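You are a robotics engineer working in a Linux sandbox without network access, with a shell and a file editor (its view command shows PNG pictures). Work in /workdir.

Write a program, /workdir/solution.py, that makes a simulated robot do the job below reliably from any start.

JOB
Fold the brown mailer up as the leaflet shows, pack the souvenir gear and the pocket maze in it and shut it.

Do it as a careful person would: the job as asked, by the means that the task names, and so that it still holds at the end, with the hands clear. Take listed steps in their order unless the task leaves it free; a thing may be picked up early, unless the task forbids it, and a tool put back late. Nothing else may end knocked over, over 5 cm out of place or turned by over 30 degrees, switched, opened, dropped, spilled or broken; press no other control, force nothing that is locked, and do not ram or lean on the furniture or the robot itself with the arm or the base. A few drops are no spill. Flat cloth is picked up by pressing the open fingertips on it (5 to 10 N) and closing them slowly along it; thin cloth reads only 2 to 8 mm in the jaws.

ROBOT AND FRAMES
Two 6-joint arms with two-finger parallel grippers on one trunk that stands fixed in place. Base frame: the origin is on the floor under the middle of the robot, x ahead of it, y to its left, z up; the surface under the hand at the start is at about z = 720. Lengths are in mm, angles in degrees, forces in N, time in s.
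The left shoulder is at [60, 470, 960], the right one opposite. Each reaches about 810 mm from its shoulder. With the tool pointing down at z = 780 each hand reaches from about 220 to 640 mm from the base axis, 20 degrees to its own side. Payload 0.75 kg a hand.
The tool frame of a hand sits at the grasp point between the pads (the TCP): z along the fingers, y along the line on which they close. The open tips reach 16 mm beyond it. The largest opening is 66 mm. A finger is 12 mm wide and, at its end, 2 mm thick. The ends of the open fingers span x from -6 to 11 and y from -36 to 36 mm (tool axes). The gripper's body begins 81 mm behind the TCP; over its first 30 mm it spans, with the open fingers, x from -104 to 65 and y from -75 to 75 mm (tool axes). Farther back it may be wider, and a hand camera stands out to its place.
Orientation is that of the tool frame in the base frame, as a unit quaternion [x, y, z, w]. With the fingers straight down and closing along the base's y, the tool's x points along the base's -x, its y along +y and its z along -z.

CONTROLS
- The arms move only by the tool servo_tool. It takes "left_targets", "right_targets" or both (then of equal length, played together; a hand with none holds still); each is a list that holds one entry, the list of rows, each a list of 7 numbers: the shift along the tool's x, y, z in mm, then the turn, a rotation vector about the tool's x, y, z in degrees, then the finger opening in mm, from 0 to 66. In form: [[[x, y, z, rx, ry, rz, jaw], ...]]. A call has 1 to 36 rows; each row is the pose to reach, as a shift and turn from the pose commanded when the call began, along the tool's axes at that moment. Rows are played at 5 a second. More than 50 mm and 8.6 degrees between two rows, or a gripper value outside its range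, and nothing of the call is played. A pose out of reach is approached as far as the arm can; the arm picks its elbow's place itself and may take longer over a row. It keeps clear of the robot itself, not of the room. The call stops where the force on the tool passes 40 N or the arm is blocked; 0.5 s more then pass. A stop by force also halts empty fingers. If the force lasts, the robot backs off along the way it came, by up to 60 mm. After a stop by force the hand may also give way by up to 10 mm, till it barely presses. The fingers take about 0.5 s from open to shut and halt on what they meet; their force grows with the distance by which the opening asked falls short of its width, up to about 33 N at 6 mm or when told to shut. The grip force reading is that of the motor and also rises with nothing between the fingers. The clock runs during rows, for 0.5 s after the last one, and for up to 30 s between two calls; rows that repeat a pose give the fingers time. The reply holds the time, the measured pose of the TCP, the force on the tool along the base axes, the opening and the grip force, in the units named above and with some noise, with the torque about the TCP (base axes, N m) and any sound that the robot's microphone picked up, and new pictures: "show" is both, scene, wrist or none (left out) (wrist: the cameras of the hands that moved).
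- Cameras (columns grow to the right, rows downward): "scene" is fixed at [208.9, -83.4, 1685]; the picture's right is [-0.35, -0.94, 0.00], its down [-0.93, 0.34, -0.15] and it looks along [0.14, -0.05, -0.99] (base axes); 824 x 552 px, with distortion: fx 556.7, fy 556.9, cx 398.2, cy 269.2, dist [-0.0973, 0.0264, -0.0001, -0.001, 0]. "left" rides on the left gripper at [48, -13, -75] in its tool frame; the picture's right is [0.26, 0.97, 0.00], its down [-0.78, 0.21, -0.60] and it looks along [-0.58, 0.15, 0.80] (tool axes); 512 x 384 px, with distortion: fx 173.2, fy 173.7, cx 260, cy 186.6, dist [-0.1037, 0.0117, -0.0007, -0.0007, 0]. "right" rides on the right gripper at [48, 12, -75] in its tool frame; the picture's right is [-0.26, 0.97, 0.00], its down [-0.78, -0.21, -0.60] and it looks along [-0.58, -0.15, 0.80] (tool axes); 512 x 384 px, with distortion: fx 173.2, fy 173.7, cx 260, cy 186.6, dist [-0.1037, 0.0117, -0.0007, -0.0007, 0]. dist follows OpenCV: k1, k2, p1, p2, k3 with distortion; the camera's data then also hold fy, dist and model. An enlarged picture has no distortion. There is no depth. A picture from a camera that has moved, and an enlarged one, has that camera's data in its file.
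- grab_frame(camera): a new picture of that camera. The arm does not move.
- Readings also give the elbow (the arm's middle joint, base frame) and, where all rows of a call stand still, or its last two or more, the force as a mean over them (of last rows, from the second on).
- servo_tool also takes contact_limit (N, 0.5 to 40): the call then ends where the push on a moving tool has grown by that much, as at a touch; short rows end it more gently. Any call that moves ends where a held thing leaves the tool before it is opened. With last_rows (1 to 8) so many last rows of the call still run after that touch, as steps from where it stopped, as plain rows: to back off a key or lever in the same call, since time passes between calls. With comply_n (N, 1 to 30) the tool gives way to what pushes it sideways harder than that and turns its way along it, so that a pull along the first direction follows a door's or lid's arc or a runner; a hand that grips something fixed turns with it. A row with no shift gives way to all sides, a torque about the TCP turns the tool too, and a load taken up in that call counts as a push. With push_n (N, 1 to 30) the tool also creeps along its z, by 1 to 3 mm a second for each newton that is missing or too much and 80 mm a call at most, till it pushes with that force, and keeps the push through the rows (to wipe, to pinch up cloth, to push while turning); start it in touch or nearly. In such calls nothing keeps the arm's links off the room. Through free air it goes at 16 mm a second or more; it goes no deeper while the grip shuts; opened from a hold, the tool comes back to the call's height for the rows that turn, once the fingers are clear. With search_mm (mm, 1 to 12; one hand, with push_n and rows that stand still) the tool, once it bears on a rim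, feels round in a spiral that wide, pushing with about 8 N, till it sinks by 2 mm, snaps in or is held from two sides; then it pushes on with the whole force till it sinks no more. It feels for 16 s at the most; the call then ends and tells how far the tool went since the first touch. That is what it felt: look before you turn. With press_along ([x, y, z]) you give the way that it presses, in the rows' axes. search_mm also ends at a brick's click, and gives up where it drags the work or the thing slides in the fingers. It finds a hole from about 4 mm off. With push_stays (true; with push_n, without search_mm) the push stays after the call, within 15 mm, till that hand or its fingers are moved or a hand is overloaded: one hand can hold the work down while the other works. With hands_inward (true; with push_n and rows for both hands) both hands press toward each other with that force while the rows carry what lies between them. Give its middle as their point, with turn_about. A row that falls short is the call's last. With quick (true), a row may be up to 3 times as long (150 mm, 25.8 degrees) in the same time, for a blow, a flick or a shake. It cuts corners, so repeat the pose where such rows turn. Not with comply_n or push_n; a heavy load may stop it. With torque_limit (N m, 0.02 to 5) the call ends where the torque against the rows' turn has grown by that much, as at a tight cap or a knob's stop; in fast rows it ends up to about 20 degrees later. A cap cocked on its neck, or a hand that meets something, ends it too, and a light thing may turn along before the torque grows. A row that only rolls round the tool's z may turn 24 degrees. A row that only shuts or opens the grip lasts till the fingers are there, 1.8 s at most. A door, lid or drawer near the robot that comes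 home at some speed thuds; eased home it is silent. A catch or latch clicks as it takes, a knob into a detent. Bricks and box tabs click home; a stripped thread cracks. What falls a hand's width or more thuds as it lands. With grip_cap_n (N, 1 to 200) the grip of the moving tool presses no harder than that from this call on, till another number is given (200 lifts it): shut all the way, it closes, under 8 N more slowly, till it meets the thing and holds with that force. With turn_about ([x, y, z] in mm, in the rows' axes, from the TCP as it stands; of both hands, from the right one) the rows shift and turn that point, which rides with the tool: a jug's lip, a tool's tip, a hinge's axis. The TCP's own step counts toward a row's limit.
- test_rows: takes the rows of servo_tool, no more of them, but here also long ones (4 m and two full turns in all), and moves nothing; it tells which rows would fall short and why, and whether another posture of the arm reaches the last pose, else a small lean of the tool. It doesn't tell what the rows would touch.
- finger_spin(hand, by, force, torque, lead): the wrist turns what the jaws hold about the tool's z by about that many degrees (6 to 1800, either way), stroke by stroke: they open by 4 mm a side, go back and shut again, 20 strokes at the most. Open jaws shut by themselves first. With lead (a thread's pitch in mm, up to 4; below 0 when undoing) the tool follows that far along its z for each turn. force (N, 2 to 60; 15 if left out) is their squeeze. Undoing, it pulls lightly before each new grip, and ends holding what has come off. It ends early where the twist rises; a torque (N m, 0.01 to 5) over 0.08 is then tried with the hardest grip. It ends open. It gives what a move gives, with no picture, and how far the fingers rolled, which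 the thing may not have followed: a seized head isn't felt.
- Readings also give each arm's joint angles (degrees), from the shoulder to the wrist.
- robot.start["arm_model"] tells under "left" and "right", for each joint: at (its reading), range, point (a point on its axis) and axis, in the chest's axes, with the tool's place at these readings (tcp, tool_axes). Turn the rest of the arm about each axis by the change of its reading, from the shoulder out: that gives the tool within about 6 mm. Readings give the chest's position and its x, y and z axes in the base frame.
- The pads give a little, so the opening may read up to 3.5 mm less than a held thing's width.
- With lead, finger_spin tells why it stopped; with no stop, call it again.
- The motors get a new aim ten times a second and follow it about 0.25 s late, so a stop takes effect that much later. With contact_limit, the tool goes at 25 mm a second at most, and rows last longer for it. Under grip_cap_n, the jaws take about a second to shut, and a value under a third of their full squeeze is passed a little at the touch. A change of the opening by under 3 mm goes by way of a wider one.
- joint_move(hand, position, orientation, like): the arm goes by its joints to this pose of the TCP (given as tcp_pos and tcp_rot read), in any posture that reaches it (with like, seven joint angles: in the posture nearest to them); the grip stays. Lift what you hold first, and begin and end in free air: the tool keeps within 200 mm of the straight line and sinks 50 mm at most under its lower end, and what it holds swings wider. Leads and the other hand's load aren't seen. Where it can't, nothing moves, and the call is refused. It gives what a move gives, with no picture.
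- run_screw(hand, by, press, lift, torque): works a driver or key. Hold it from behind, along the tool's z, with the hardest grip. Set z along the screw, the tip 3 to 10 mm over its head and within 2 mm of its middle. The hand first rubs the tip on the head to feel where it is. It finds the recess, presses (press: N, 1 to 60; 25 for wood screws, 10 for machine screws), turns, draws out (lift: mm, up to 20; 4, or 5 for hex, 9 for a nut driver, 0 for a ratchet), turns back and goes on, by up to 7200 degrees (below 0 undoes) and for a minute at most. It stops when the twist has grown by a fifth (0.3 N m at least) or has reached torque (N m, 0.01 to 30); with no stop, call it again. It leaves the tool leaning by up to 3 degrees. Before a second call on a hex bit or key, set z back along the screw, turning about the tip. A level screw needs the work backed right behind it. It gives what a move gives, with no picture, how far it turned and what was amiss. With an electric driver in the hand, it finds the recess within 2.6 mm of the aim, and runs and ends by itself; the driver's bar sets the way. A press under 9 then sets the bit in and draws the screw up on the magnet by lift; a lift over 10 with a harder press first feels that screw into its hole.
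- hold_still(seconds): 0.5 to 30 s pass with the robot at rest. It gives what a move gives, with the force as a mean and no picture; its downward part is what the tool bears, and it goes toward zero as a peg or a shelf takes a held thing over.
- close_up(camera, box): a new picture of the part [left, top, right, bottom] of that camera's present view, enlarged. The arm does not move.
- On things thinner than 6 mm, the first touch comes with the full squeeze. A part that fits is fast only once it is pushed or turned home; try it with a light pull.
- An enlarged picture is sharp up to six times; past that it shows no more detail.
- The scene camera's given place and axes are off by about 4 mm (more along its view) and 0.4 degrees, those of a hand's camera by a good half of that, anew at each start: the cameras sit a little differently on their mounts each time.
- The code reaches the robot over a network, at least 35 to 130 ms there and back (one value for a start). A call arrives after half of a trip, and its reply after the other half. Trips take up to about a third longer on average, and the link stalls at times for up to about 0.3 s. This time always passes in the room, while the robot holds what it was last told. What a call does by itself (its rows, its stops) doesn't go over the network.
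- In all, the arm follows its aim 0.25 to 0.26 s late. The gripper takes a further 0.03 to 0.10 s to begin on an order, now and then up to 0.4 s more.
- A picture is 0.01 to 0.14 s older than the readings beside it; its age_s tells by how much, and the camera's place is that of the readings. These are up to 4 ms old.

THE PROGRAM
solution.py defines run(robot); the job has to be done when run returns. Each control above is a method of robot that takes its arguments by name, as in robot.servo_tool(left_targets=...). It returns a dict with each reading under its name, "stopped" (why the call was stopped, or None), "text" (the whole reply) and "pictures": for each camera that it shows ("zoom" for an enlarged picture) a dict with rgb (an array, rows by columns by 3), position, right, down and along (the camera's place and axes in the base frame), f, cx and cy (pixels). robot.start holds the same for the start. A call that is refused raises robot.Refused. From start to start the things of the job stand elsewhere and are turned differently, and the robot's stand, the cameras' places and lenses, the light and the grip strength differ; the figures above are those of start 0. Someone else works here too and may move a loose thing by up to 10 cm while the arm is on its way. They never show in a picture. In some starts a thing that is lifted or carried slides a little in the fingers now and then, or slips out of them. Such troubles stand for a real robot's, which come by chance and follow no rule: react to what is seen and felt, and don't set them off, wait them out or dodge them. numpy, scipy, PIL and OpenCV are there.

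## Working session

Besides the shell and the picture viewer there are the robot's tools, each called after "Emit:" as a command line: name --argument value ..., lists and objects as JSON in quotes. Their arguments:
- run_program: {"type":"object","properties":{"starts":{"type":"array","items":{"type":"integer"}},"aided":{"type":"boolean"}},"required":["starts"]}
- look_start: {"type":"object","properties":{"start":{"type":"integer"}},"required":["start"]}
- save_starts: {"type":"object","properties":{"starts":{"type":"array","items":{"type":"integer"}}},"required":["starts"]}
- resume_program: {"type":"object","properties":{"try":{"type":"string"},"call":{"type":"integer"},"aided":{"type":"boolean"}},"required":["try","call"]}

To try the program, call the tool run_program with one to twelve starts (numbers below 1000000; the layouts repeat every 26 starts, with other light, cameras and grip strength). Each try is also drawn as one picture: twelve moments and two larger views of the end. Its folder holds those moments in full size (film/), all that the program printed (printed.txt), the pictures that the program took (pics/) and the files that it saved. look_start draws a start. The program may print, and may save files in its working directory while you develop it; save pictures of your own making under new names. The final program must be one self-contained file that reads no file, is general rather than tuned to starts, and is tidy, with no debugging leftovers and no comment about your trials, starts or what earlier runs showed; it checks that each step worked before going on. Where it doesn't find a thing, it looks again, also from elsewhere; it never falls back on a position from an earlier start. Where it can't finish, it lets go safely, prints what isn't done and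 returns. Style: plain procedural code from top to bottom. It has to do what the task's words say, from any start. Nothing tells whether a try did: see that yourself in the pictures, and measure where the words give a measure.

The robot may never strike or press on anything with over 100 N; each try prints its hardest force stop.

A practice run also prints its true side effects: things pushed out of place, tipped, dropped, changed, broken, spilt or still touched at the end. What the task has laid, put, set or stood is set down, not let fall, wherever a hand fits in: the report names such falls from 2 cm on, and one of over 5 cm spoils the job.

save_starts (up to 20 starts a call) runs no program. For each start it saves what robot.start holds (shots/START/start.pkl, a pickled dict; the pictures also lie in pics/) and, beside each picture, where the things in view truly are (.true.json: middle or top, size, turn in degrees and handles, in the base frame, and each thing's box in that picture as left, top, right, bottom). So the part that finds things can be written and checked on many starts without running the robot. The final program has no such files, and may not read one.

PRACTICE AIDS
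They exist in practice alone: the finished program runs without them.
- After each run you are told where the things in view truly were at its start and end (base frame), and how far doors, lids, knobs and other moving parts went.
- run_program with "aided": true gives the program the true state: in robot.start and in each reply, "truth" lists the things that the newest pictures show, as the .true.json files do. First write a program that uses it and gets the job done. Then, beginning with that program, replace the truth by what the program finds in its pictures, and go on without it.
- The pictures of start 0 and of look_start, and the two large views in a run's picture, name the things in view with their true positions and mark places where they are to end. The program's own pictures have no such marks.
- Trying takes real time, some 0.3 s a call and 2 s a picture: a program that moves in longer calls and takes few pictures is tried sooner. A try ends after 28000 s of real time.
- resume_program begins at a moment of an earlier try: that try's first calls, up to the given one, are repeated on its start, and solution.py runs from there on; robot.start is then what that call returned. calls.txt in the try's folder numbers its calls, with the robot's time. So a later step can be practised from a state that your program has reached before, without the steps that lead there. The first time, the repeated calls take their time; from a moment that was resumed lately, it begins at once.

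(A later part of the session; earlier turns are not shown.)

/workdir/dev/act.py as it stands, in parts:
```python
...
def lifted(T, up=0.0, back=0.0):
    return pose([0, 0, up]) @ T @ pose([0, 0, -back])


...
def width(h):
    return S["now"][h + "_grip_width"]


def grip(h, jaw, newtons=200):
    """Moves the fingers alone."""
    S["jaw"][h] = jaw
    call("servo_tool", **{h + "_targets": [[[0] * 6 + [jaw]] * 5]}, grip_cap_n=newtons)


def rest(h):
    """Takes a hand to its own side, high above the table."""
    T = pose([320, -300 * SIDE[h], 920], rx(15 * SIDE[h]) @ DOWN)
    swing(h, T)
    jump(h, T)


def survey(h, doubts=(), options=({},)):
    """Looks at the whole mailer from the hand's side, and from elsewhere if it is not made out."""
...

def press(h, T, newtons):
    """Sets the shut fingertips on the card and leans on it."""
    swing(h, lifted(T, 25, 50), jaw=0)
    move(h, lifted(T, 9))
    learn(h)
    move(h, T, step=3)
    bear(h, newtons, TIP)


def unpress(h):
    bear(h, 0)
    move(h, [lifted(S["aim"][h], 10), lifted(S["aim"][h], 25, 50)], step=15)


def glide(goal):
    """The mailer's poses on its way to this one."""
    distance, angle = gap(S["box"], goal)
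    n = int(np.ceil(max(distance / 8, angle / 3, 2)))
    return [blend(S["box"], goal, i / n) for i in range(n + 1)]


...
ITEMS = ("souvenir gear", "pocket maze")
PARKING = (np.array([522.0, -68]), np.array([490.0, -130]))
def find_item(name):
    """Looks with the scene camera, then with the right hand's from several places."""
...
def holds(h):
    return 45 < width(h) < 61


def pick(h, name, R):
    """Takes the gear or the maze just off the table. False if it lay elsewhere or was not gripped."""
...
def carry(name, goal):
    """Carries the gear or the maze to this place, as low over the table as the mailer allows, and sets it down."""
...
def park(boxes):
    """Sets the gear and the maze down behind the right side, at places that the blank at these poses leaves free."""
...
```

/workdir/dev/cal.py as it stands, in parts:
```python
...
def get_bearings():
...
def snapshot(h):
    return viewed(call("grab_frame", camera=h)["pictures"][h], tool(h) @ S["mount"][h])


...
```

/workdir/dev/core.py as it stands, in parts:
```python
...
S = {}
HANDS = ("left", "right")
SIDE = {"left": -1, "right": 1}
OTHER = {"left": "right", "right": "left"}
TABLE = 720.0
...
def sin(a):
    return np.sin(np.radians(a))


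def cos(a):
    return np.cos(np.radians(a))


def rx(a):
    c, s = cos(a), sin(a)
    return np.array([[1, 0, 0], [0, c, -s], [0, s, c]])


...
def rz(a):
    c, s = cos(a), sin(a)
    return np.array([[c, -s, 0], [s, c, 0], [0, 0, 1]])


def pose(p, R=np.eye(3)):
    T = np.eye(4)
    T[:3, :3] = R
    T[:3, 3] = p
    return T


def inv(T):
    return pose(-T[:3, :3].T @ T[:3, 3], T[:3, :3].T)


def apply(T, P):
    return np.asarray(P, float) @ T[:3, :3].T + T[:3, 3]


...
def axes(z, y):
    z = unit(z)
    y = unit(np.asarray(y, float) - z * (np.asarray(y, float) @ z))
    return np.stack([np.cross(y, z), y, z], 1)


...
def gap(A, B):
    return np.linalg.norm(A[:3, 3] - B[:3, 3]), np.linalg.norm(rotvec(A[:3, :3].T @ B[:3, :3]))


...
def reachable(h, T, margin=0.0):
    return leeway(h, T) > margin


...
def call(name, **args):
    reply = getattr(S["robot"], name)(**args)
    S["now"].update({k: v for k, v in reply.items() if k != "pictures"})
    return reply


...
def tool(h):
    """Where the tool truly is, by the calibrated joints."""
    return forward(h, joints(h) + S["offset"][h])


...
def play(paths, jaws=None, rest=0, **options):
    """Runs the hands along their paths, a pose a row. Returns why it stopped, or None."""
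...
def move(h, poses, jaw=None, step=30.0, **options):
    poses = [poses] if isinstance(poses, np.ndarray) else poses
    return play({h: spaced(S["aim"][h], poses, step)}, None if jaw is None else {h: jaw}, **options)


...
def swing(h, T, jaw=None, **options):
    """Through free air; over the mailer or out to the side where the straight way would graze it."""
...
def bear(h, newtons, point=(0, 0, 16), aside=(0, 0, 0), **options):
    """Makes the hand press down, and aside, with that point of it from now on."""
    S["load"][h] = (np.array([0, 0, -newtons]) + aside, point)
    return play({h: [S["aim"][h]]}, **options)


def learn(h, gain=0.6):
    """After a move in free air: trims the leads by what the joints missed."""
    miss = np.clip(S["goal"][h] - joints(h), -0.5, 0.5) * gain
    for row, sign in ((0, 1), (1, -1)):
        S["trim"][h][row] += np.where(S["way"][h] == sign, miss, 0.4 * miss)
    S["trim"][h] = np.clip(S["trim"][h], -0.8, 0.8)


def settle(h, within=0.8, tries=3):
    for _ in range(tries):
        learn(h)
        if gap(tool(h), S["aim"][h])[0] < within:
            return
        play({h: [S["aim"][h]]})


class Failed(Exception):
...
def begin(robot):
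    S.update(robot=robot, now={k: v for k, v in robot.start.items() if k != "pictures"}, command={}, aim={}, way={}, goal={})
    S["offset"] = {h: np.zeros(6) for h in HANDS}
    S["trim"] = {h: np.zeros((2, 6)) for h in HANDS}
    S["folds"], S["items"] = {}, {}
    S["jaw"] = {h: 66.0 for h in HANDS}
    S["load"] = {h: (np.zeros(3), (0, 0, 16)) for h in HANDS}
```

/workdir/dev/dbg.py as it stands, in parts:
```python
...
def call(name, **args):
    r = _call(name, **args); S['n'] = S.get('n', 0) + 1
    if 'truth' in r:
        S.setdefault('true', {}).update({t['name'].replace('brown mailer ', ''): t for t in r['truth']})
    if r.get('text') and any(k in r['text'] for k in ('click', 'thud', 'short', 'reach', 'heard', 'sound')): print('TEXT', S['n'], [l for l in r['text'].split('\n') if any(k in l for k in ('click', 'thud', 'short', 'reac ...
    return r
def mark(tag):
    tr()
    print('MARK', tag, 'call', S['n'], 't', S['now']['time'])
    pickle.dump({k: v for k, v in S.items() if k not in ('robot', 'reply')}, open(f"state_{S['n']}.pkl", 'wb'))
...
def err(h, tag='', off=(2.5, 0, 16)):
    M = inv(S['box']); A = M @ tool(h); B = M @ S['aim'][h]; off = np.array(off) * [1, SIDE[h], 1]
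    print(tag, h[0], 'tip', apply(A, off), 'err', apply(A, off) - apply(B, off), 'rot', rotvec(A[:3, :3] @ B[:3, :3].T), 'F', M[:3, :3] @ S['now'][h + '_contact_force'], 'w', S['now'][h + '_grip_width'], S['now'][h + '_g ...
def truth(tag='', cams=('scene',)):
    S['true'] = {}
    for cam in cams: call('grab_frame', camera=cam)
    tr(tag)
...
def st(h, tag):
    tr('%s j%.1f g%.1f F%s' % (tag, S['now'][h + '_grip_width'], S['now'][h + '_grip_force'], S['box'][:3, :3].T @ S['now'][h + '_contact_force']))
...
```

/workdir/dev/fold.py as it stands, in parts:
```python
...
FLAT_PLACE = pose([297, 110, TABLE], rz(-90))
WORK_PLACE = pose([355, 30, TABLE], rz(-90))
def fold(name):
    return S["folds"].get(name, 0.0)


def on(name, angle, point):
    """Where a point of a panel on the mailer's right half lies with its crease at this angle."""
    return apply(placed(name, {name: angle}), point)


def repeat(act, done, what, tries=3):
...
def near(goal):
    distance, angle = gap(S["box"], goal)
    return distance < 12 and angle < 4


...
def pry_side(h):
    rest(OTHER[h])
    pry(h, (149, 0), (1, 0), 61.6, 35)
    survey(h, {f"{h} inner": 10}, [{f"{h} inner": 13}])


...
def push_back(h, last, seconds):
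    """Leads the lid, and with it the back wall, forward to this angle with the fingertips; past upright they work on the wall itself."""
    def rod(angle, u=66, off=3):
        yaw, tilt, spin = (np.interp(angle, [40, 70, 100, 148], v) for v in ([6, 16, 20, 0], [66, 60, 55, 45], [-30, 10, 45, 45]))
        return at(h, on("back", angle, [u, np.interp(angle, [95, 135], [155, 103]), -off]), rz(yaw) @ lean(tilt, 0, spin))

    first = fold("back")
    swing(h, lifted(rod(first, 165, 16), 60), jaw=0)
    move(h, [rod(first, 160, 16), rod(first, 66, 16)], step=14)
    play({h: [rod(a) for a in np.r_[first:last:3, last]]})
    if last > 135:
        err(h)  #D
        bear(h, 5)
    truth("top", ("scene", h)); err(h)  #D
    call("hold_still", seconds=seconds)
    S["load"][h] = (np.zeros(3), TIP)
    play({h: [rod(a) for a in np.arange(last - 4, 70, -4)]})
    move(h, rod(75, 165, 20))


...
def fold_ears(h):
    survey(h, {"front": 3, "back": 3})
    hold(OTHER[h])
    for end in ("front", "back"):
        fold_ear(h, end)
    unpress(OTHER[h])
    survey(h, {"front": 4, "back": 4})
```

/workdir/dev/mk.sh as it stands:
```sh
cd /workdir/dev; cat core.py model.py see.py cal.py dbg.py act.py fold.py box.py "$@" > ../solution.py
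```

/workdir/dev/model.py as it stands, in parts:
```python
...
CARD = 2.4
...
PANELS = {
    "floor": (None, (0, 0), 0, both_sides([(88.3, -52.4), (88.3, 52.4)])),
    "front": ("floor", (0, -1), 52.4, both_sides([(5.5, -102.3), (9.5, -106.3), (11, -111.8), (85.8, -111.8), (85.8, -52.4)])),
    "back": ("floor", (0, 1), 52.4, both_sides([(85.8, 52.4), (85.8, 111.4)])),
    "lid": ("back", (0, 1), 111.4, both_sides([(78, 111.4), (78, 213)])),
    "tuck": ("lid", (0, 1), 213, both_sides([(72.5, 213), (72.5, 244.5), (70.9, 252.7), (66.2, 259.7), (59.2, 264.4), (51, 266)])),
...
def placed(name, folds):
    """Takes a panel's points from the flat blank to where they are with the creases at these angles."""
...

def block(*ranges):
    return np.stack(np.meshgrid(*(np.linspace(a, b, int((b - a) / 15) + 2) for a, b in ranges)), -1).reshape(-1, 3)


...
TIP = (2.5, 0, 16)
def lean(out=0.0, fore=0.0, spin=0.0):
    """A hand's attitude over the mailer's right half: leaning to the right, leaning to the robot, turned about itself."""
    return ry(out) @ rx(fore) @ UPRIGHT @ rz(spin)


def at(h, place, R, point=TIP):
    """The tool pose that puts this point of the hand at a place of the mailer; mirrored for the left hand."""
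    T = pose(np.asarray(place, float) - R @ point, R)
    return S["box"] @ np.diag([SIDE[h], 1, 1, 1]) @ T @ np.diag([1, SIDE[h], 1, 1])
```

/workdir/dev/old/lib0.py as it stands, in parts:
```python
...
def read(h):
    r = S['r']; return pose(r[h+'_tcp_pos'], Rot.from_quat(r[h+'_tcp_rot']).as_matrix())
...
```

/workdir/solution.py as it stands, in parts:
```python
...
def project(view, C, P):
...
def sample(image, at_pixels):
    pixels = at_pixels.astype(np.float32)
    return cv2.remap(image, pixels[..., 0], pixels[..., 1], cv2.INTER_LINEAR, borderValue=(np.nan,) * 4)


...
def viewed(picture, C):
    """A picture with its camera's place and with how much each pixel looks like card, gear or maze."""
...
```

Emit:
resume_program --try "060_start23" --call 640 --aided true

```text
start 23: the program ran to its end; ended at 1286 s after 45 calls; force stops 0; side effects: none; picture: runs/062_start23/film.png
truly, at the start (base frame, mm): brown mailer middle [297.0, -27.0, 721.0], turned -95.0 degrees; souvenir gear middle [378.0, -250.0, 728.0], turned -75.0 degrees; brown mailer inside top [301.0, -27.0, 723.0], turned -95.0 degrees; pocket maze middle [591.0, -198.0, 728.0], turned 14.0 degrees; brown mailer left outer wall middle [308.0, 91.0, 721.0], turned to -0.0 degrees (shut 90.0, open 0.0); brown mailer left back ear middle [387.0, 73.0, 721.0], turned to 0.0 degrees (shut 90.0, open 0.0); brown mailer left wall top middle [311.0, 123.0, 721.0], turned to 0.0 degrees (shut 90.0, open 0.0); brown mailer left inner wall middle [314.0, 156.0, 721.0], turned to 0.0 degrees (shut 90.0, open 0.0); brown mailer back wall middle [379.0, -34.0, 721.0], turned to -0.0 degrees (shut 90.0, open 0.0); brown mailer left front ear middle [227.0, 88.0,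 721.0], turned to -0.0 degrees (shut 90.0, open 0.0); brown mailer left lid wing middle [468.0, 56.0, 721.0], turned to 0.0 degrees (shut 90.0, open 0.0); brown mailer front wall middle [216.0, -19.0, 721.0], turned to 0.0 degrees (shut 90.0, open 0.0); brown mailer lid middle [459.0, -42.0, 721.0], turned to -0.0 degrees (shut 90.0, open 0.0); brown mailer right lid wing middle [450.0, -140.0, 721.0], turned to 0.0 degrees (shut 90.0, open 0.0); brown mailer right back ear middle [367.0, -142.0, 721.0], turned to 0.0 degrees (shut 90.0, open 0.0); brown mailer right inner wall middle [280.0, -209.0, 721.0], turned to 0.0 degrees (shut 90.0, open 0.0)
truly, at the end (base frame, mm): brown mailer middle [335.0, 45.0, 721.0], turned -90.0 degrees; brown mailer left wall top middle [335.0, 130.0, 781.0], turned to 82.8 degrees (shut 90.0, open 0.0); brown mailer left outer wall middle [335.0, 133.0, 751.0], turned to 89.6 degrees (shut 90.0, open 0.0); brown mailer left inner wall middle [335.0, 126.0, 752.0], turned to 96.4 degrees (shut 90.0, open 0.0); brown mailer left lid wing middle [336.0, 122.0, 757.0], turned to 89.0 degrees (shut 90.0, open 0.0); brown mailer lid middle [336.0, 45.0, 778.0], turned to 91.3 degrees (shut 90.0, open 0.0); brown mailer right wall top middle [336.0, -40.0, 780.0], turned to 93.1 degrees (shut 90.0, open 0.0); brown mailer right outer wall middle [336.0, -44.0, 751.0], turned to 89.5 degrees (shut 90.0, open 0.0); brown mailer front wall middle [282.0, 45.0, 751.0], turned to 89.0 degrees (shut 90.0, open 0.0); brown mailer tuck flap middle [286.0, 45.0, 750.0], turned to 88.3 degrees (shut 90.0, open 0.0); brown mailer right inner wall middle [336.0, -37.0, 751.0], turned to 86.2 degrees (shut 90.0, open 0.0); brown mailer right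 lid wing middle [337.0, -33.0, 757.0], turned to 89.0 degrees (shut 90.0, open 0.0); brown mailer back wall middle [387.0, 45.0, 751.0], turned to 91.3 degrees (shut 90.0, open 0.0)
truly, parts that move: brown mailer left outer wall turns from 90 (shut) to 0 (open) degrees: -0 at the start, -0 to 89.6 on the way, 89.6 at the end; brown mailer left back ear turns from 90 (shut) to 0 (open) degrees: 0 at the start, 0 to 89.5 on the way, 89.5 at the end; brown mailer left wall top turns from 90 (shut) to 0 (open) degrees: 0 at the start, 0 to 82.8 on the way, 82.8 at the end; brown mailer left inner wall turns from 90 (shut) to 0 (open) degrees: 0 at the start, 0 to 96.5 on the way, 96.4 at the end; brown mailer back wall turns from 90 (shut) to 0 (open) degrees: -0 at the start, -0 to 91.3 on the way, 91.3 at the end; brown mailer left front ear turns from 90 (shut) to 0 (open) degrees: -0 at the start, -0 to 89.5 on the way, 89.5 at the end; brown mailer left lid wing turns from 90 (shut) to 0 (open) degrees: 0 at the start, 0 to 89 on the way, 89 at the end; brown mailer front wall turns from 90 (shut) to 0 (open) degrees: 0 at the start, 0 to 90.2 on the way, 89 at the end
detour left [10, 20] 20
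lowered TRUTH [337.0, 43.0, 722.0] -91.0 0 bw=91.3 llw=85.1 l=13.7 rlw=85.8 tf=68.1
 l tip [-13.6  -0.8 143.6] err [-2.1  4.4  0.5] rot [0.4 0.2 0.6] F [ 7.   9.4 -2.3] w 65.7 0.0
lowered TRUTH [337.0, 43.0, 721.0] -91.0 0 bw=91.3 llw=85.1 l=27.6 rlw=85.8 tf=68.1
 l tip [-13.4 -21.1 135.8] err [-1.8  5.3  2.3] rot [ 0.5 -0.1  0.5] F [7.1 9.1 0.7] w 65.7 0.1
lowered TRUTH [337.0, 43.0, 721.0] -91.0 0 bw=91.3 llw=87.5 l=39.9 rlw=88.5 tf=68.1
 l tip [-12.6 -36.3 125.5] err [-1.   4.3  3.2] rot [ 0.5 -0.2  0.4] F [7.5 7.8 0.4] w 65.7 0.0
lowered TRUTH [337.0, 43.0, 721.0] -91.0 0 bw=91.3 llw=88.0 l=50.0 rlw=88.8 tf=68.1
 l tip [-11.5 -46.  114.5] err [0.  3.4 2.3] rot [ 0.5 -0.4  0.1] F [0.7 2.1 5.4] w 65.7 0.0
astride TRUTH [336.0, 44.0, 721.0] -91.0 0 llw=88.0 l=50.7 rlw=88.8 tf=72.7
 l tip [-10.6 -29.5 103.3] err [ 1.  -0.   2.4] rot [ 0.3 -0.5  0. ] F [6.9 6.3 1.1] w 59.9 0.5
bent TRUTH [336.0, 44.0, 721.0] -91.0 0 llw=88.2 l=57.5 rlw=88.8 tf=115.9
 l tip [-10.3 -21.6  90.4] err [ 1.2 -3.8 -2.5] rot [-0.5 -0.2  0.1] F [ 7.3  1.6 -1.5] w 39.4 0.9
in TRUTH [336.0, 44.0, 721.0] -91.0 0 llw=88.4 l=67.5 rlw=88.9 tf=111.0
 l tip [-10.9 -26.   73.4] err [ 0.6 -0.6 -1.5] rot [-0.  -0.1 -0.3] F [2.4 2.4 4.6] w 41.4 3.8
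in TRUTH [336.0, 44.0, 721.0] -91.0 0 llw=88.4 l=65.0 rlw=88.9 tf=105.1
 l tip [-11.2 -28.1  76.4] err [0.3 2.3 2.1] rot [ 0.1 -0.2 -0.1] F [-1.4  1.  -2.1] w 50.5 1.0
opened TRUTH [336.0, 44.0, 721.0] -90.0 0 llw=88.5 l=69.0 rlw=88.9 tf=104.1
 l tip [-12.2 -39.2  82.7] err [-0.6  5.7 -0.1] rot [ 0.7  0.  -0.1] F [-7.  -2.   4.2] w 66.2 0.4
down TRUTH [335.0, 45.0, 721.0] -90.0 0 llw=89.0 l=91.3 rlw=89.1 tf=88.3
 l tip [-12.6 -58.1  59.1] err [-1.   2.5 -0. ] rot [ 0.4  0.  -0.1] F [-0.1  3.1  9.2] w 66.2 0.5
shut TRUTH [335.0, 45.0, 721.0] -90.0 0 llw=89.0 l=91.3 rlw=89.1 tf=88.2
 l tip [-12.5 -57.9  58.9] err [-0.9  2.7 -0.2] rot [ 0.5 -0.1 -0.1] F [ 0.7  2.2 16.3] w 65.8 0.0
 TRUTH [335.0, 45.0, 721.0] -90.0 0 llw=89.0 l=91.3 rlw=89.1 tf=88.2
MARK pressed call 672 t 1248.6
free TRUTH [335.0, 45.0, 721.0] -90.0 0 bw=91.3 llw=89.0 l=91.3 rlw=89.1 tf=88.3
detour left [6, 15] 15
end TRUTH [335.0, 45.0, 721.0] -90.0 0 llw=89.0 l=91.3 tf=88.3
end TRUTH [335.0, 45.0, 721.0] -90.0 0 llw=89.0 l=91.3 tf=88.3
```

View /workdir/runs/062_start23/film.png

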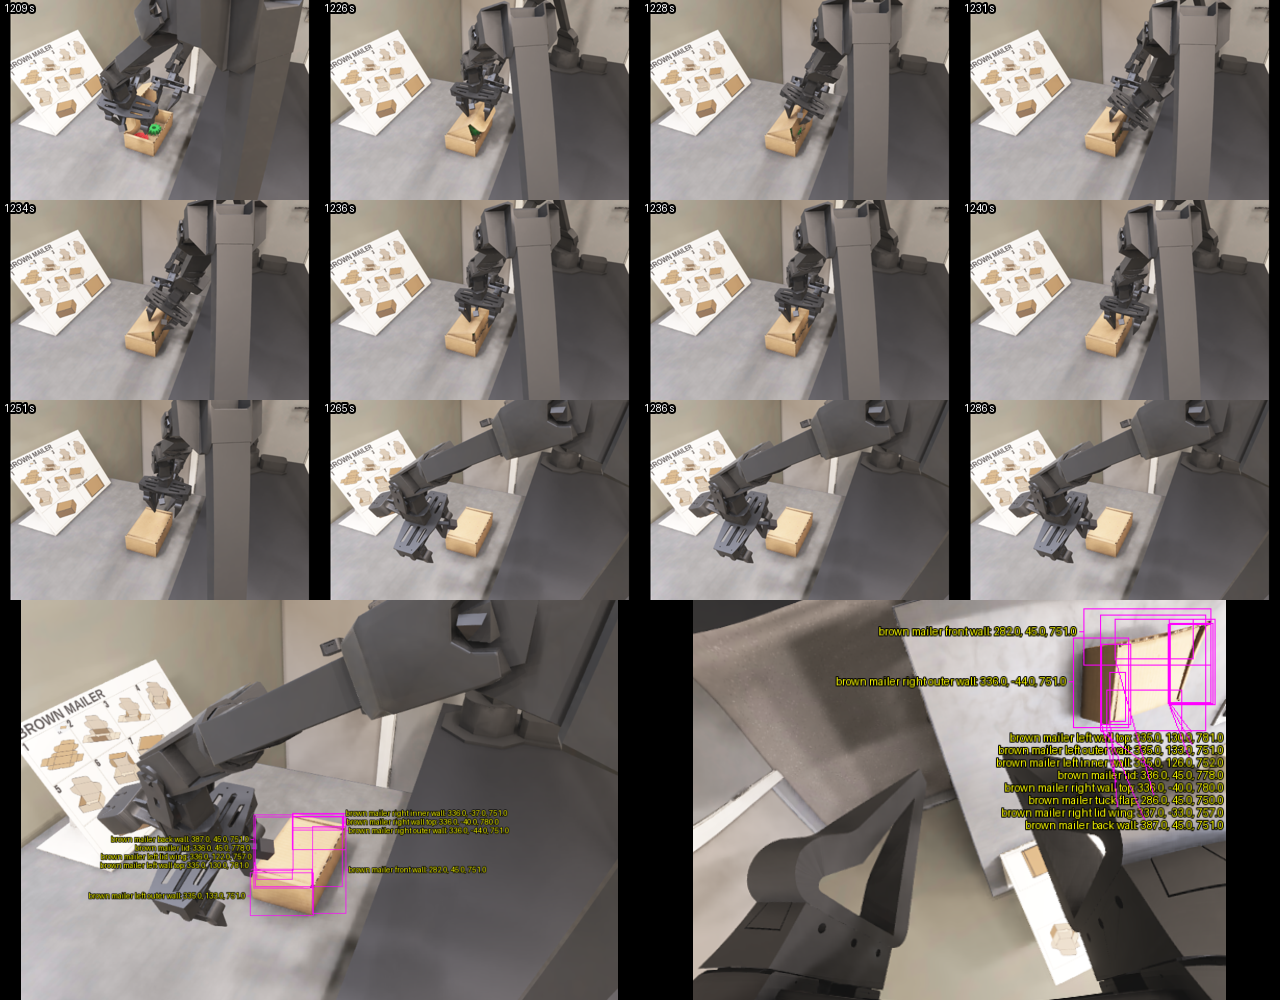

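```bash
cd /workdir/dev; cp -r /workdir/dev /workdir/dev_bak1
```

```text
(no output)
```

```bash
cd /workdir/dev; cat > box.py <<'E'


# ---------------------------------------------------------------- the side walls

def release():
    """Takes off the hand that holds the mailer still."""
    if S["holder"]:
        (h, what), S["holder"] = S["holder"], None
        if what == "front":
            bear(h, 0)
            grip(h, 30)
        unpress(h)


def pinch(h):
    """Has this hand hold the front wall upright and bear down on it."""
    def pinching(angle):
        return at(h, on("front", angle, [48, -90.4, CARD / 2]), rx(min(90 - angle, 12)) @ lean(20, 0, -90))

    for _ in range(3):
        if S["holder"] == (h, "front"):
            return
        release()
        rest(OTHER[h])
        survey(h, {"front": 4, "back": 4})
        T = pinching(fold("front"))
        swing(h, lifted(T, 70), jaw=44)
        move(h, T, step=15)
        learn(h)
        grip(h, 0)
        st(h, "pinched")  #D
        S["holder"] = (h, "front")
        if 1.2 < width(h) < 8:
            bear(h, 12)
            move(h, pinching(90), step=3)
            S["folds"]["front"] = 90
            return
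        release()
    raise Failed("the front wall could not be held")


def raise_side(h):
    """Forks under the side flap and swings the outer wall up against the ears."""
    def fork(angle, r):
        return at(h, [88.3 + r * cos(angle), 0, 4.0 + r * sin(angle)], lean(57), (2.5, -33, 16))

    pinch(OTHER[h])
    survey(h, {"back": 4, f"{h} inner": 3})
    swing(h, lifted(fork(0, 140), 60), jaw=66)
    move(h, lifted(fork(0, 140), 8), step=15)
    settle(h)
    move(h, [fork(0, 136), fork(0, 106)], step=6)
    play({h: [fork(a, 102) for a in np.arange(2, 46, 3)] + [fork(a, 100) for a in np.arange(48, 101, 4)]})
    st(h, "top"); err(h)  #D
    call("hold_still", seconds=3)
    play({h: [fork(a, 100) for a in np.arange(96, 50, -6)]})
    move(h, lifted(S["aim"][h], 30, 40))
    survey(h, {"back": 4, f"{h} outer": 10}, [{f"{h} outer": 42}, {f"{h} outer": 0}])


def straddling(h, u, w, tilt=15.0, spin=180.0, fore=8.0, v=-23.0):
    """The pose of the open hand with the inner fingertip at this place and the other one outside it."""
    return at(h, [u, v, w], lean(tilt, fore, spin), (2.5, -33, 16))


def on_side(top, inner, reach):
    """The place on the inner wall's face, this far from its crease, with the outer wall upright."""
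    return apply(placed("right inner", {"right outer": 90, "right top": top, "right inner": inner}), [154.1 + reach, 0, 0])[::2]


def lean_on(h, down, inward=0.0):
    S["load"][h] = (S["box"][:3, :3] @ [-SIDE[h] * inward, 0, -down], TIP)


def roll_side(h):
    """Rolls the flap over the ears, squeezes it low down so that the tabs slide to their slots, and rocks them in."""
    def clamp(tilt):
        return at(h, [86, -16, 11], lean(tilt, 8, 180))

    swing(h, lifted(straddling(h, 190, 42, spin=202, fore=0), 50), jaw=66)
    move(h, [straddling(h, u, w, spin=spin, fore=fore)
             for u, w, spin, fore in ((190, 42, 202, 0), (160, 55, 200, 2), (123, 74, 196, 5), (92, 79, 192, 8))], step=8)
    for tops, down, inward in ((range(-10, 26, 5), 3, 6), (range(30, 61, 5), 6, 4), (range(65, 91, 5), 8, 2)):
        lean_on(h, down, inward)
        play({h: [straddling(h, *on_side(top, 32, 13), spin=190) for top in tops]})
    truth("swept", (h,)); err(h)  #D
    call("hold_still", seconds=2)
    lean_on(h, 4)
    play({h: [straddling(h, *on_side(90, 36 + 22 * f, 13 + 39 * f), 15 - 12 * f, 190 - 10 * f, 8, -23 + 7 * f) for f in np.linspace(0, 1, 14)]})
    lean_on(h, 0)
    move(h, clamp(0))
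    grip(h, 0, 7)
    grip(h, 0, 16)
    truth("squeezed", (h,)); err(h)  #D
    lean_on(h, 6)
    move(h, [clamp(6), clamp(-7), clamp(6), clamp(-7)], rest=1)
    truth("rocked", (h,)); err(h)  #D
    lean_on(h, 0)
    move(h, clamp(-2))
    grip(h, 44)
    move(h, [lifted(clamp(10), 10), lifted(clamp(18), 85)])


def side_at(h, outer, top, inner):
    return {f"{h} outer": outer, f"{h} top": top, f"{h} inner": inner}


def close_side(h):
    pinch(OTHER[h])
    survey(h, {"back": 4})
    S["clicks"] = 0
    if fold(f"{h} top") < 70:
        if not S["locked"]:
            push_back(h, 92, 3)
        roll_side(h)
        survey(h, {"back": 4}, [side_at(h, 90, 85, 95), side_at(h, 51, 50, 50)])
    if fold(f"{h} top") > 70:
        press(h, at(h, [84, -25, 63], lean(15, 8, 225)), 22)
        truth("pressed", (h,)); err(h)  #D
        unpress(h)
        if S["clicks"] >= 2:
            S["locked"].append(h)


# ---------------------------------------------------------------- packing

PACK_PLACE = pose([338, 40, TABLE], rz(-90))
BEDS = ((-32, 13, 5, 0), (27, -6, -3, 20))


def slide_box():
    """Moves the box by its front wall to where it is packed and shut."""
    pinch("right")
    rest("left")
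    bear("right", 4)
    play({"right": [box @ inv(S["box"]) @ S["aim"]["right"] for box in glide(PACK_PLACE)[1:]]})
    S["box"] = PACK_PLACE
    release()
    survey("right", {"back": 4})


def packed(name):
    return (np.abs(apply(inv(S["box"]), [*S["items"][name], TABLE])[:2]) < [70, 42]).all()


def look_inside(h, name):
    """Notes the thing's place if the hand's camera shows it on the box's floor."""
    view = snapshot(h)
    floor = apply(S["box"], block((-78, 78), (-50, 50), (14, 14), step=2))
    hit = sample(view[name].astype(np.float32), project(view, view["C"], floor[None]))[0] > 0.5
    print("inside", name, hit.sum(), apply(inv(S["box"]), floor[hit].mean(0)) if hit.any() else "")  #D
    if hit.sum() > 120:
        S["items"][name] = floor[hit].mean(0)[:2]
    return hit.sum() > 120


def pack(name):
    """Fetches a thing from the outer parking place, round the wing, and sets it down on the box's floor."""
    h, pitch = "right", 15
    carry(name, PARKING[1])
    if not pick(h, name, S["box"][:3, :3] @ lean(0, pitch, 180)):
        return
    taken = [apply(inv(S["box"]), [*S["items"][other], TABLE])[0] for other in ITEMS if packed(other)]
    u, v, out, yaw = BEDS[bool(taken and taken[0] < 0)]
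    T = at(h, [u, v, CARD + 8 + 4 * sin(pitch)], rz(yaw) @ lean(out, pitch, 180))
    way = [at(h, [*place, 82], lean(0, pitch, 180)) for place in ((188, 140), (188, 30), (150, v))]
    if not move(h, [*way, lifted(T, 72)], step=25) and holds(h) and not move(h, lifted(T, 26), step=15):
        learn(h)
        move(h, T, step=5, contact_limit=14)
    st(h, "down"); err(h)  #D
    if holds(h):
        grip(h, width(h) + 8)
    move(h, lifted(S["aim"][h], max(0, TABLE + 135 - S["aim"][h][2, 3]), 20), step=15)
    grip(h, 66)
    inside = look_inside(h, name)
    survey(h, {"back": 3})
    if not inside and not look_inside(h, name):
        rest(h)
        find_item(name)


# ---------------------------------------------------------------- the lid

def hold_wall(h):
    """Has this hand lean on the outer edge of its side wall with both open fingertips."""
    if S["holder"] != (h, "side"):
        release()
        survey(h, {"back": 3})
        press(h, at(h, [89.5, -5, 62], lean(40, 4, 90)), 22, 46)
        S["holder"] = (h, "side")
        err(h, "holding")  #D


def on_lid(part, angle):
    return placed(part, {**S["folds"], part: angle})


def fold_tuck():
    """Takes the tuck flap by its side and turns it over like a key."""
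    def key(angle):
        F = on_lid("tuck", angle)
        return at(h, apply(F, [52, 241, CARD / 2]), F[:3, :3] @ rx(-90) @ lean(75, 0, 90))

    h = "right"
    hold_wall("left")
    survey(h, {"back": 3, "lid": 2})
    first = fold("tuck")
    swing(h, lifted(key(first), 0, 110), jaw=50)
    move(h, key(first), step=20)
    learn(h)
    grip(h, 0)
    play({h: [key(a) for a in np.r_[first:125:5, 125]]})
    st(h, "turned"); err(h)  #D
    call("hold_still", seconds=3)
    play({h: [key(a) for a in range(120, 69, -7)]})
    grip(h, 24)
    move(h, lifted(S["aim"][h], 0, 100))
    survey(h, {"back": 3, "lid": 2, "tuck": 12}, [{"tuck": 69}, {"tuck": 0}])


def turn_wing(h):
    """Takes a wing from above and turns it as far as the tuck flap allows."""
    def key(angle):
        F = on_lid("right wing", angle)
        return at(h, apply(F, [112, 176, CARD / 2]), F[:3, :3] @ axes([-sin(30), -cos(30), 0], [0, 0, 1]))

    first = fold(f"{h} wing")
    swing(h, lifted(key(first), 0, 70), jaw=44)
    move(h, key(first), step=15)
    learn(h)
    grip(h, 0)
    play({h: [key(a) for a in np.r_[first:72:4, 72]]}, rest=5)
    st(h, "turned"); err(h)  #D
    play({h: [key(a) for a in range(66, 41, -6)]})
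    grip(h, 20)
    move(h, lifted(S["aim"][h], 0, 70))
    S["folds"][f"{h} wing"] = 36


def squeeze_wing(h):
    """Leads a wing round with the front finger and squeezes it toward the lid, far enough for it to spring back to square."""
    def fork(angle, jaw):
        F = on_lid("lid", fold("lid"))
        place = apply(F, [77 + 37 * cos(angle), 170, CARD / 2 + 37 * sin(angle) + 6 * max(cos(angle), 0)])
        return at(h, place, F[:3, :3] @ rx(-90) @ lean(68, 0, -90), (2.5, jaw / 2, 16))

    swing(h, lifted(fork(5, 52), 0, 80), jaw=52)
    move(h, fork(5, 52), step=20)
    learn(h)
    play({h: [fork(a, 52) for a in range(12, 101, 4)]})
    angles, jaws = (104, 108, 112, 118, 126, 134, 142, 149), (48, 44, 40, 37, 33.5, 30, 26.5, 23)
    play({h: [fork(a, jaw) for a, jaw in zip(angles, jaws)]}, {h: jaws}, rest=2)
    truth("squeezed", (h,)); err(h)  #D
    call("hold_still", seconds=5)
    play({h: [fork(a, jaw) for a, jaw in zip(angles[::-1], jaws[::-1])]}, {h: jaws[::-1]})
    move(h, [fork(80, 48), lifted(fork(80, 48), 0, 80)], step=10)


def fold_wing(h):
    name = f"{h} wing"
    hold_wall(OTHER[h])
    survey(h, {"back": 3, "lid": 2})
    if fold(name) < 30:
        turn_wing(h)
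    squeeze_wing(h)
    survey(h, {"back": 3, "lid": 2}, [{name: 86}, {name: 36}, {name: 10}])


def on_shutting(part, slope, tuck, r):
    """The place on the outside of the lid or the tuck flap, this far from its crease, with the lid sloping up by this angle."""
    return apply(placed(part, {"back": 90, "lid": 90 - slope, "tuck": tuck}), [15, PANELS[part][2] + r, 0])


def astride(h, slope, r, tuck=None):
    """The pose with the rear fingertip on the lid, and the opening; with an angle for the tuck flap, the front one is on that."""
    rear = on_shutting("lid", slope, 0, r)
    span = np.array([0, -66.0, 0]) if tuck is None else on_shutting("tuck", slope, tuck, 35) - rear
    jaw = np.linalg.norm(span)
    return at(h, rear, rx(np.degrees(np.arctan2(-span[2], -span[1]))) @ lean(8, 0, -90), (6, -jaw / 2, 16)), jaw


def lead_lid(h, stations):
    """Moves astride the lid through these stations. False if something holds the hand back."""
    poses, jaws = zip(*(astride(h, *station) for station in stations))
    stopped = play({h: poses}, {h: jaws}, rest=1)
    truth(f"lid {stations[-1]}", (h,)); err(h)  #D
    return not stopped and gap(tool(h), poses[-1])[0] < 12


def shut_lid():
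    """Lowers the lid till the wings are in, bends the tuck flap in behind the front wall and presses the lid home."""
    h = "left"
    hold_wall("right")
    survey(h, {"back": 3, "lid": 3})
    first = max(180 - fold("back") - fold("lid"), 36)
    swing(h, lifted(astride(h, first + 12, 86)[0], 60), jaw=66)
    move(h, astride(h, first + 12, 86)[0], step=15)
    learn(h)
    slopes = np.linspace(first + 6, 36, 21)
    if all(lead_lid(h, [(a, 86) for a in part]) for part in np.split(slopes, 3)):
        lean_on(h, 3)
        bend = [(36, 82), (36, 78), (36, 74), (36, 68, 62), *((36, 65, tuck) for tuck in (70, 79, 88, 96, 104, 111, 118))]
        enter = [*((a, 65, 118) for a in range(34, 25, -2)), (24, 65, 116), (22, 65, 112), (21, 65, 104), (21, 65, 96)]
        lower = [(20, 65, 86), (19, 65, 74), (18, 68), *((a, min(88 - a, 80)) for a in range(16, -3, -2))]
        if all(lead_lid(h, stations) for stations in (bend, enter, lower)):
            bear(h, 6)
            call("hold_still", seconds=5)
    unpress(h)
    survey(h, {"lid": 5}, [{"back": 90, "lid": 90, "tuck": 88}, {"back": 90, "lid": 54, "tuck": 56}, {"back": 90, "lid": 10}])
E
cat > main.py <<'E'


# ---------------------------------------------------------------- the job

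def fold_walls():
    repeat(lay_out, lambda: near(FLAT_PLACE), "the blank could not be laid out")
    park([S["box"]])
    rest("right")
    mark("laid out")  #D
    repeat(pry_wing, lambda: fold("left wing") > 8, "the wing could not be lifted")
    repeat(lift_back, lambda: fold("back") > 30, "the back wall could not be lifted")
    repeat(centre, lambda: near(WORK_PLACE), "the mailer could not be moved")
    mark("centred")  #D
    for h in HANDS[::-1]:
        repeat(lambda: pry_side(h), lambda: fold(f"{h} inner") > 7, f"the {h} side could not be lifted")
    repeat(pry_front, lambda: fold("front") > 8, "the front wall could not be lifted")
    mark("pried")  #D
    repeat(raise_front, lambda: fold("front") > 72, "the front wall does not stand")
    repeat(raise_back, lambda: fold("back") > 70, "the back wall does not stand")
    mark("walls")  #D
    for h in HANDS:
        fold_ears(h)
    mark("ears")  #D
    for h in HANDS:
        repeat(lambda: raise_side(h), lambda: fold(f"{h} outer") > 25, f"the {h} outer wall could not be raised")
    mark("raised")  #D
    for h in HANDS[::-1]:
        repeat(lambda: close_side(h), lambda: h in S["locked"], f"the {h} wall's tabs are not in their slots")
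        mark("closed")  #D


def pack_things():
    repeat(slide_box, lambda: near(PACK_PLACE) and not S["holder"], "the box could not be moved")
    for name in sorted(ITEMS, key=lambda name: np.linalg.norm(S["items"][name] - PARKING[1])):
        repeat(lambda: pack(name), lambda: packed(name), f"the {name} is not in the box", 6)
    mark("packed")  #D


def shut():
    repeat(fold_tuck, lambda: fold("tuck") > 50, "the tuck flap is not folded")
    for h in HANDS[::-1]:
        repeat(lambda: fold_wing(h), lambda: fold(f"{h} wing") > 70, f"the {h} wing is not folded")
    mark("wings")  #D
    repeat(shut_lid, lambda: fold("lid") > 80, "the lid does not stay shut")


def clear_hands():
    """Sets down what is held, lets go and takes both hands away."""
    for h in HANDS:
        try:
            if S["jaw"][h] == 0 and holds(h):
                move(h, lifted(S["aim"][h], TABLE + 20 - S["aim"][h][2, 3]), step=5, contact_limit=12)
            S["load"][h] = (np.zeros(3), TIP)
            grip(h, 66)
            up = lifted(S["aim"][h], 40, 30)
            if up[2, 3] < 920 and reachable(h, up):
                move(h, up, step=15)
            rest(h)
        except (Failed, S["robot"].Refused) as failure:
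            print(f"The {h} hand is not back at rest:", failure)


def run(robot):
    begin(robot)
    steps = [("fold the mailer", fold_walls), ("pack the gear and the maze", pack_things), ("shut the mailer", shut)]
    try:
        get_bearings()
        for name in ITEMS:
            find_item(name)
        while steps:
            steps[0][1]()
            steps.pop(0)
        release()
        print("Done.")
    except (Failed, robot.Refused) as failure:
        print(f"Stopped: {failure}. Not done:", "; ".join(what for what, _ in steps))
    clear_hands()
    truth("end", ("scene",)); mark("end")  #D
E
python3 - <<'E'
s=open('core.py').read()
s=s.replace('''    S["now"].update({k: v for k, v in reply.items() if k != "pictures"})
    return reply''','''    S["now"].update({k: v for k, v in reply.items() if k != "pictures"})
    S["clicks"] += sum(line.count("click") for line in reply["text"].splitlines() if line.startswith("heard"))
    return reply''')
s=s.replace('''    S["folds"], S["items"] = {}, {}
''','''    S.update(folds={}, items={}, holder=None, locked=[], clicks=0)
''')
open('core.py','w').write(s)
s=open('model.py').read()
s=s.replace("def block(*ranges):","def block(*ranges, step=15):").replace("int((b - a) / 15) + 2)","int(np.ceil((b - a) / step)) + 1)")
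open('model.py','w').write(s)
s=open('act.py').read()
s=s.replace('''def press(h, T, newtons):
    """Sets the shut fingertips on the card and leans on it."""
    swing(h, lifted(T, 25, 50), jaw=0)''','''def press(h, T, newtons, jaw=0):
    """Sets the fingertips on the card and leans on it."""
    swing(h, lifted(T, 25, 50), jaw=jaw)''')
open('act.py','w').write(s)
s=open('fold.py').read()
s=s.replace("        bear(h, 5)\n","        bear(h, 11)\n")
open('fold.py','w').write(s)
s=open('cal.py').read()
s=s.replace('''    return viewed(call("grab_frame", camera=h)["pictures"][h], tool(h) @ S["mount"][h])''','''    picture = call("grab_frame", camera=h)["pictures"][h]
    log(h)  #D
    return viewed(picture, tool(h) @ S["mount"][h])''')
open('cal.py','w').write(s)
s=open('dbg.py').read()
s=s.replace("def mark(tag):","""LOG = []
def log(h):
    import sys, copy
    f = sys._getframe(2); names = []
    while f and len(names) < 4: names.append(f.f_code.co_name + ':%d' % f.f_lineno); f = f.f_back
    LOG.append(dict(n=S['n'], h=h, C=tool(h) @ S['mount'][h], box=S['box'].copy(), folds=dict(S['folds']), where=names, truth=copy.deepcopy(S.get('all', {})), T={k: tool(k) for k in HANDS}))
def mark(tag):
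    pickle.dump(LOG, open('log.pkl', 'wb'))""")
s=s.replace("    if r.get('text')","        S.setdefault('all', {}).update({t['name'].replace('brown mailer ', ''): dict(t, n=S['n']) for t in r['truth']})\n    if r.get('text')")
open('dbg.py','w').write(s)
E
sh mk.sh main.py; python3 -m pyflakes ../solution.py 2>/dev/null | head; python3 -c "import ast;ast.parse(open('/workdir/solution.py').read())"; wc ../solution.py
```

```text
 1596  8908 65607 ../solution.py
```

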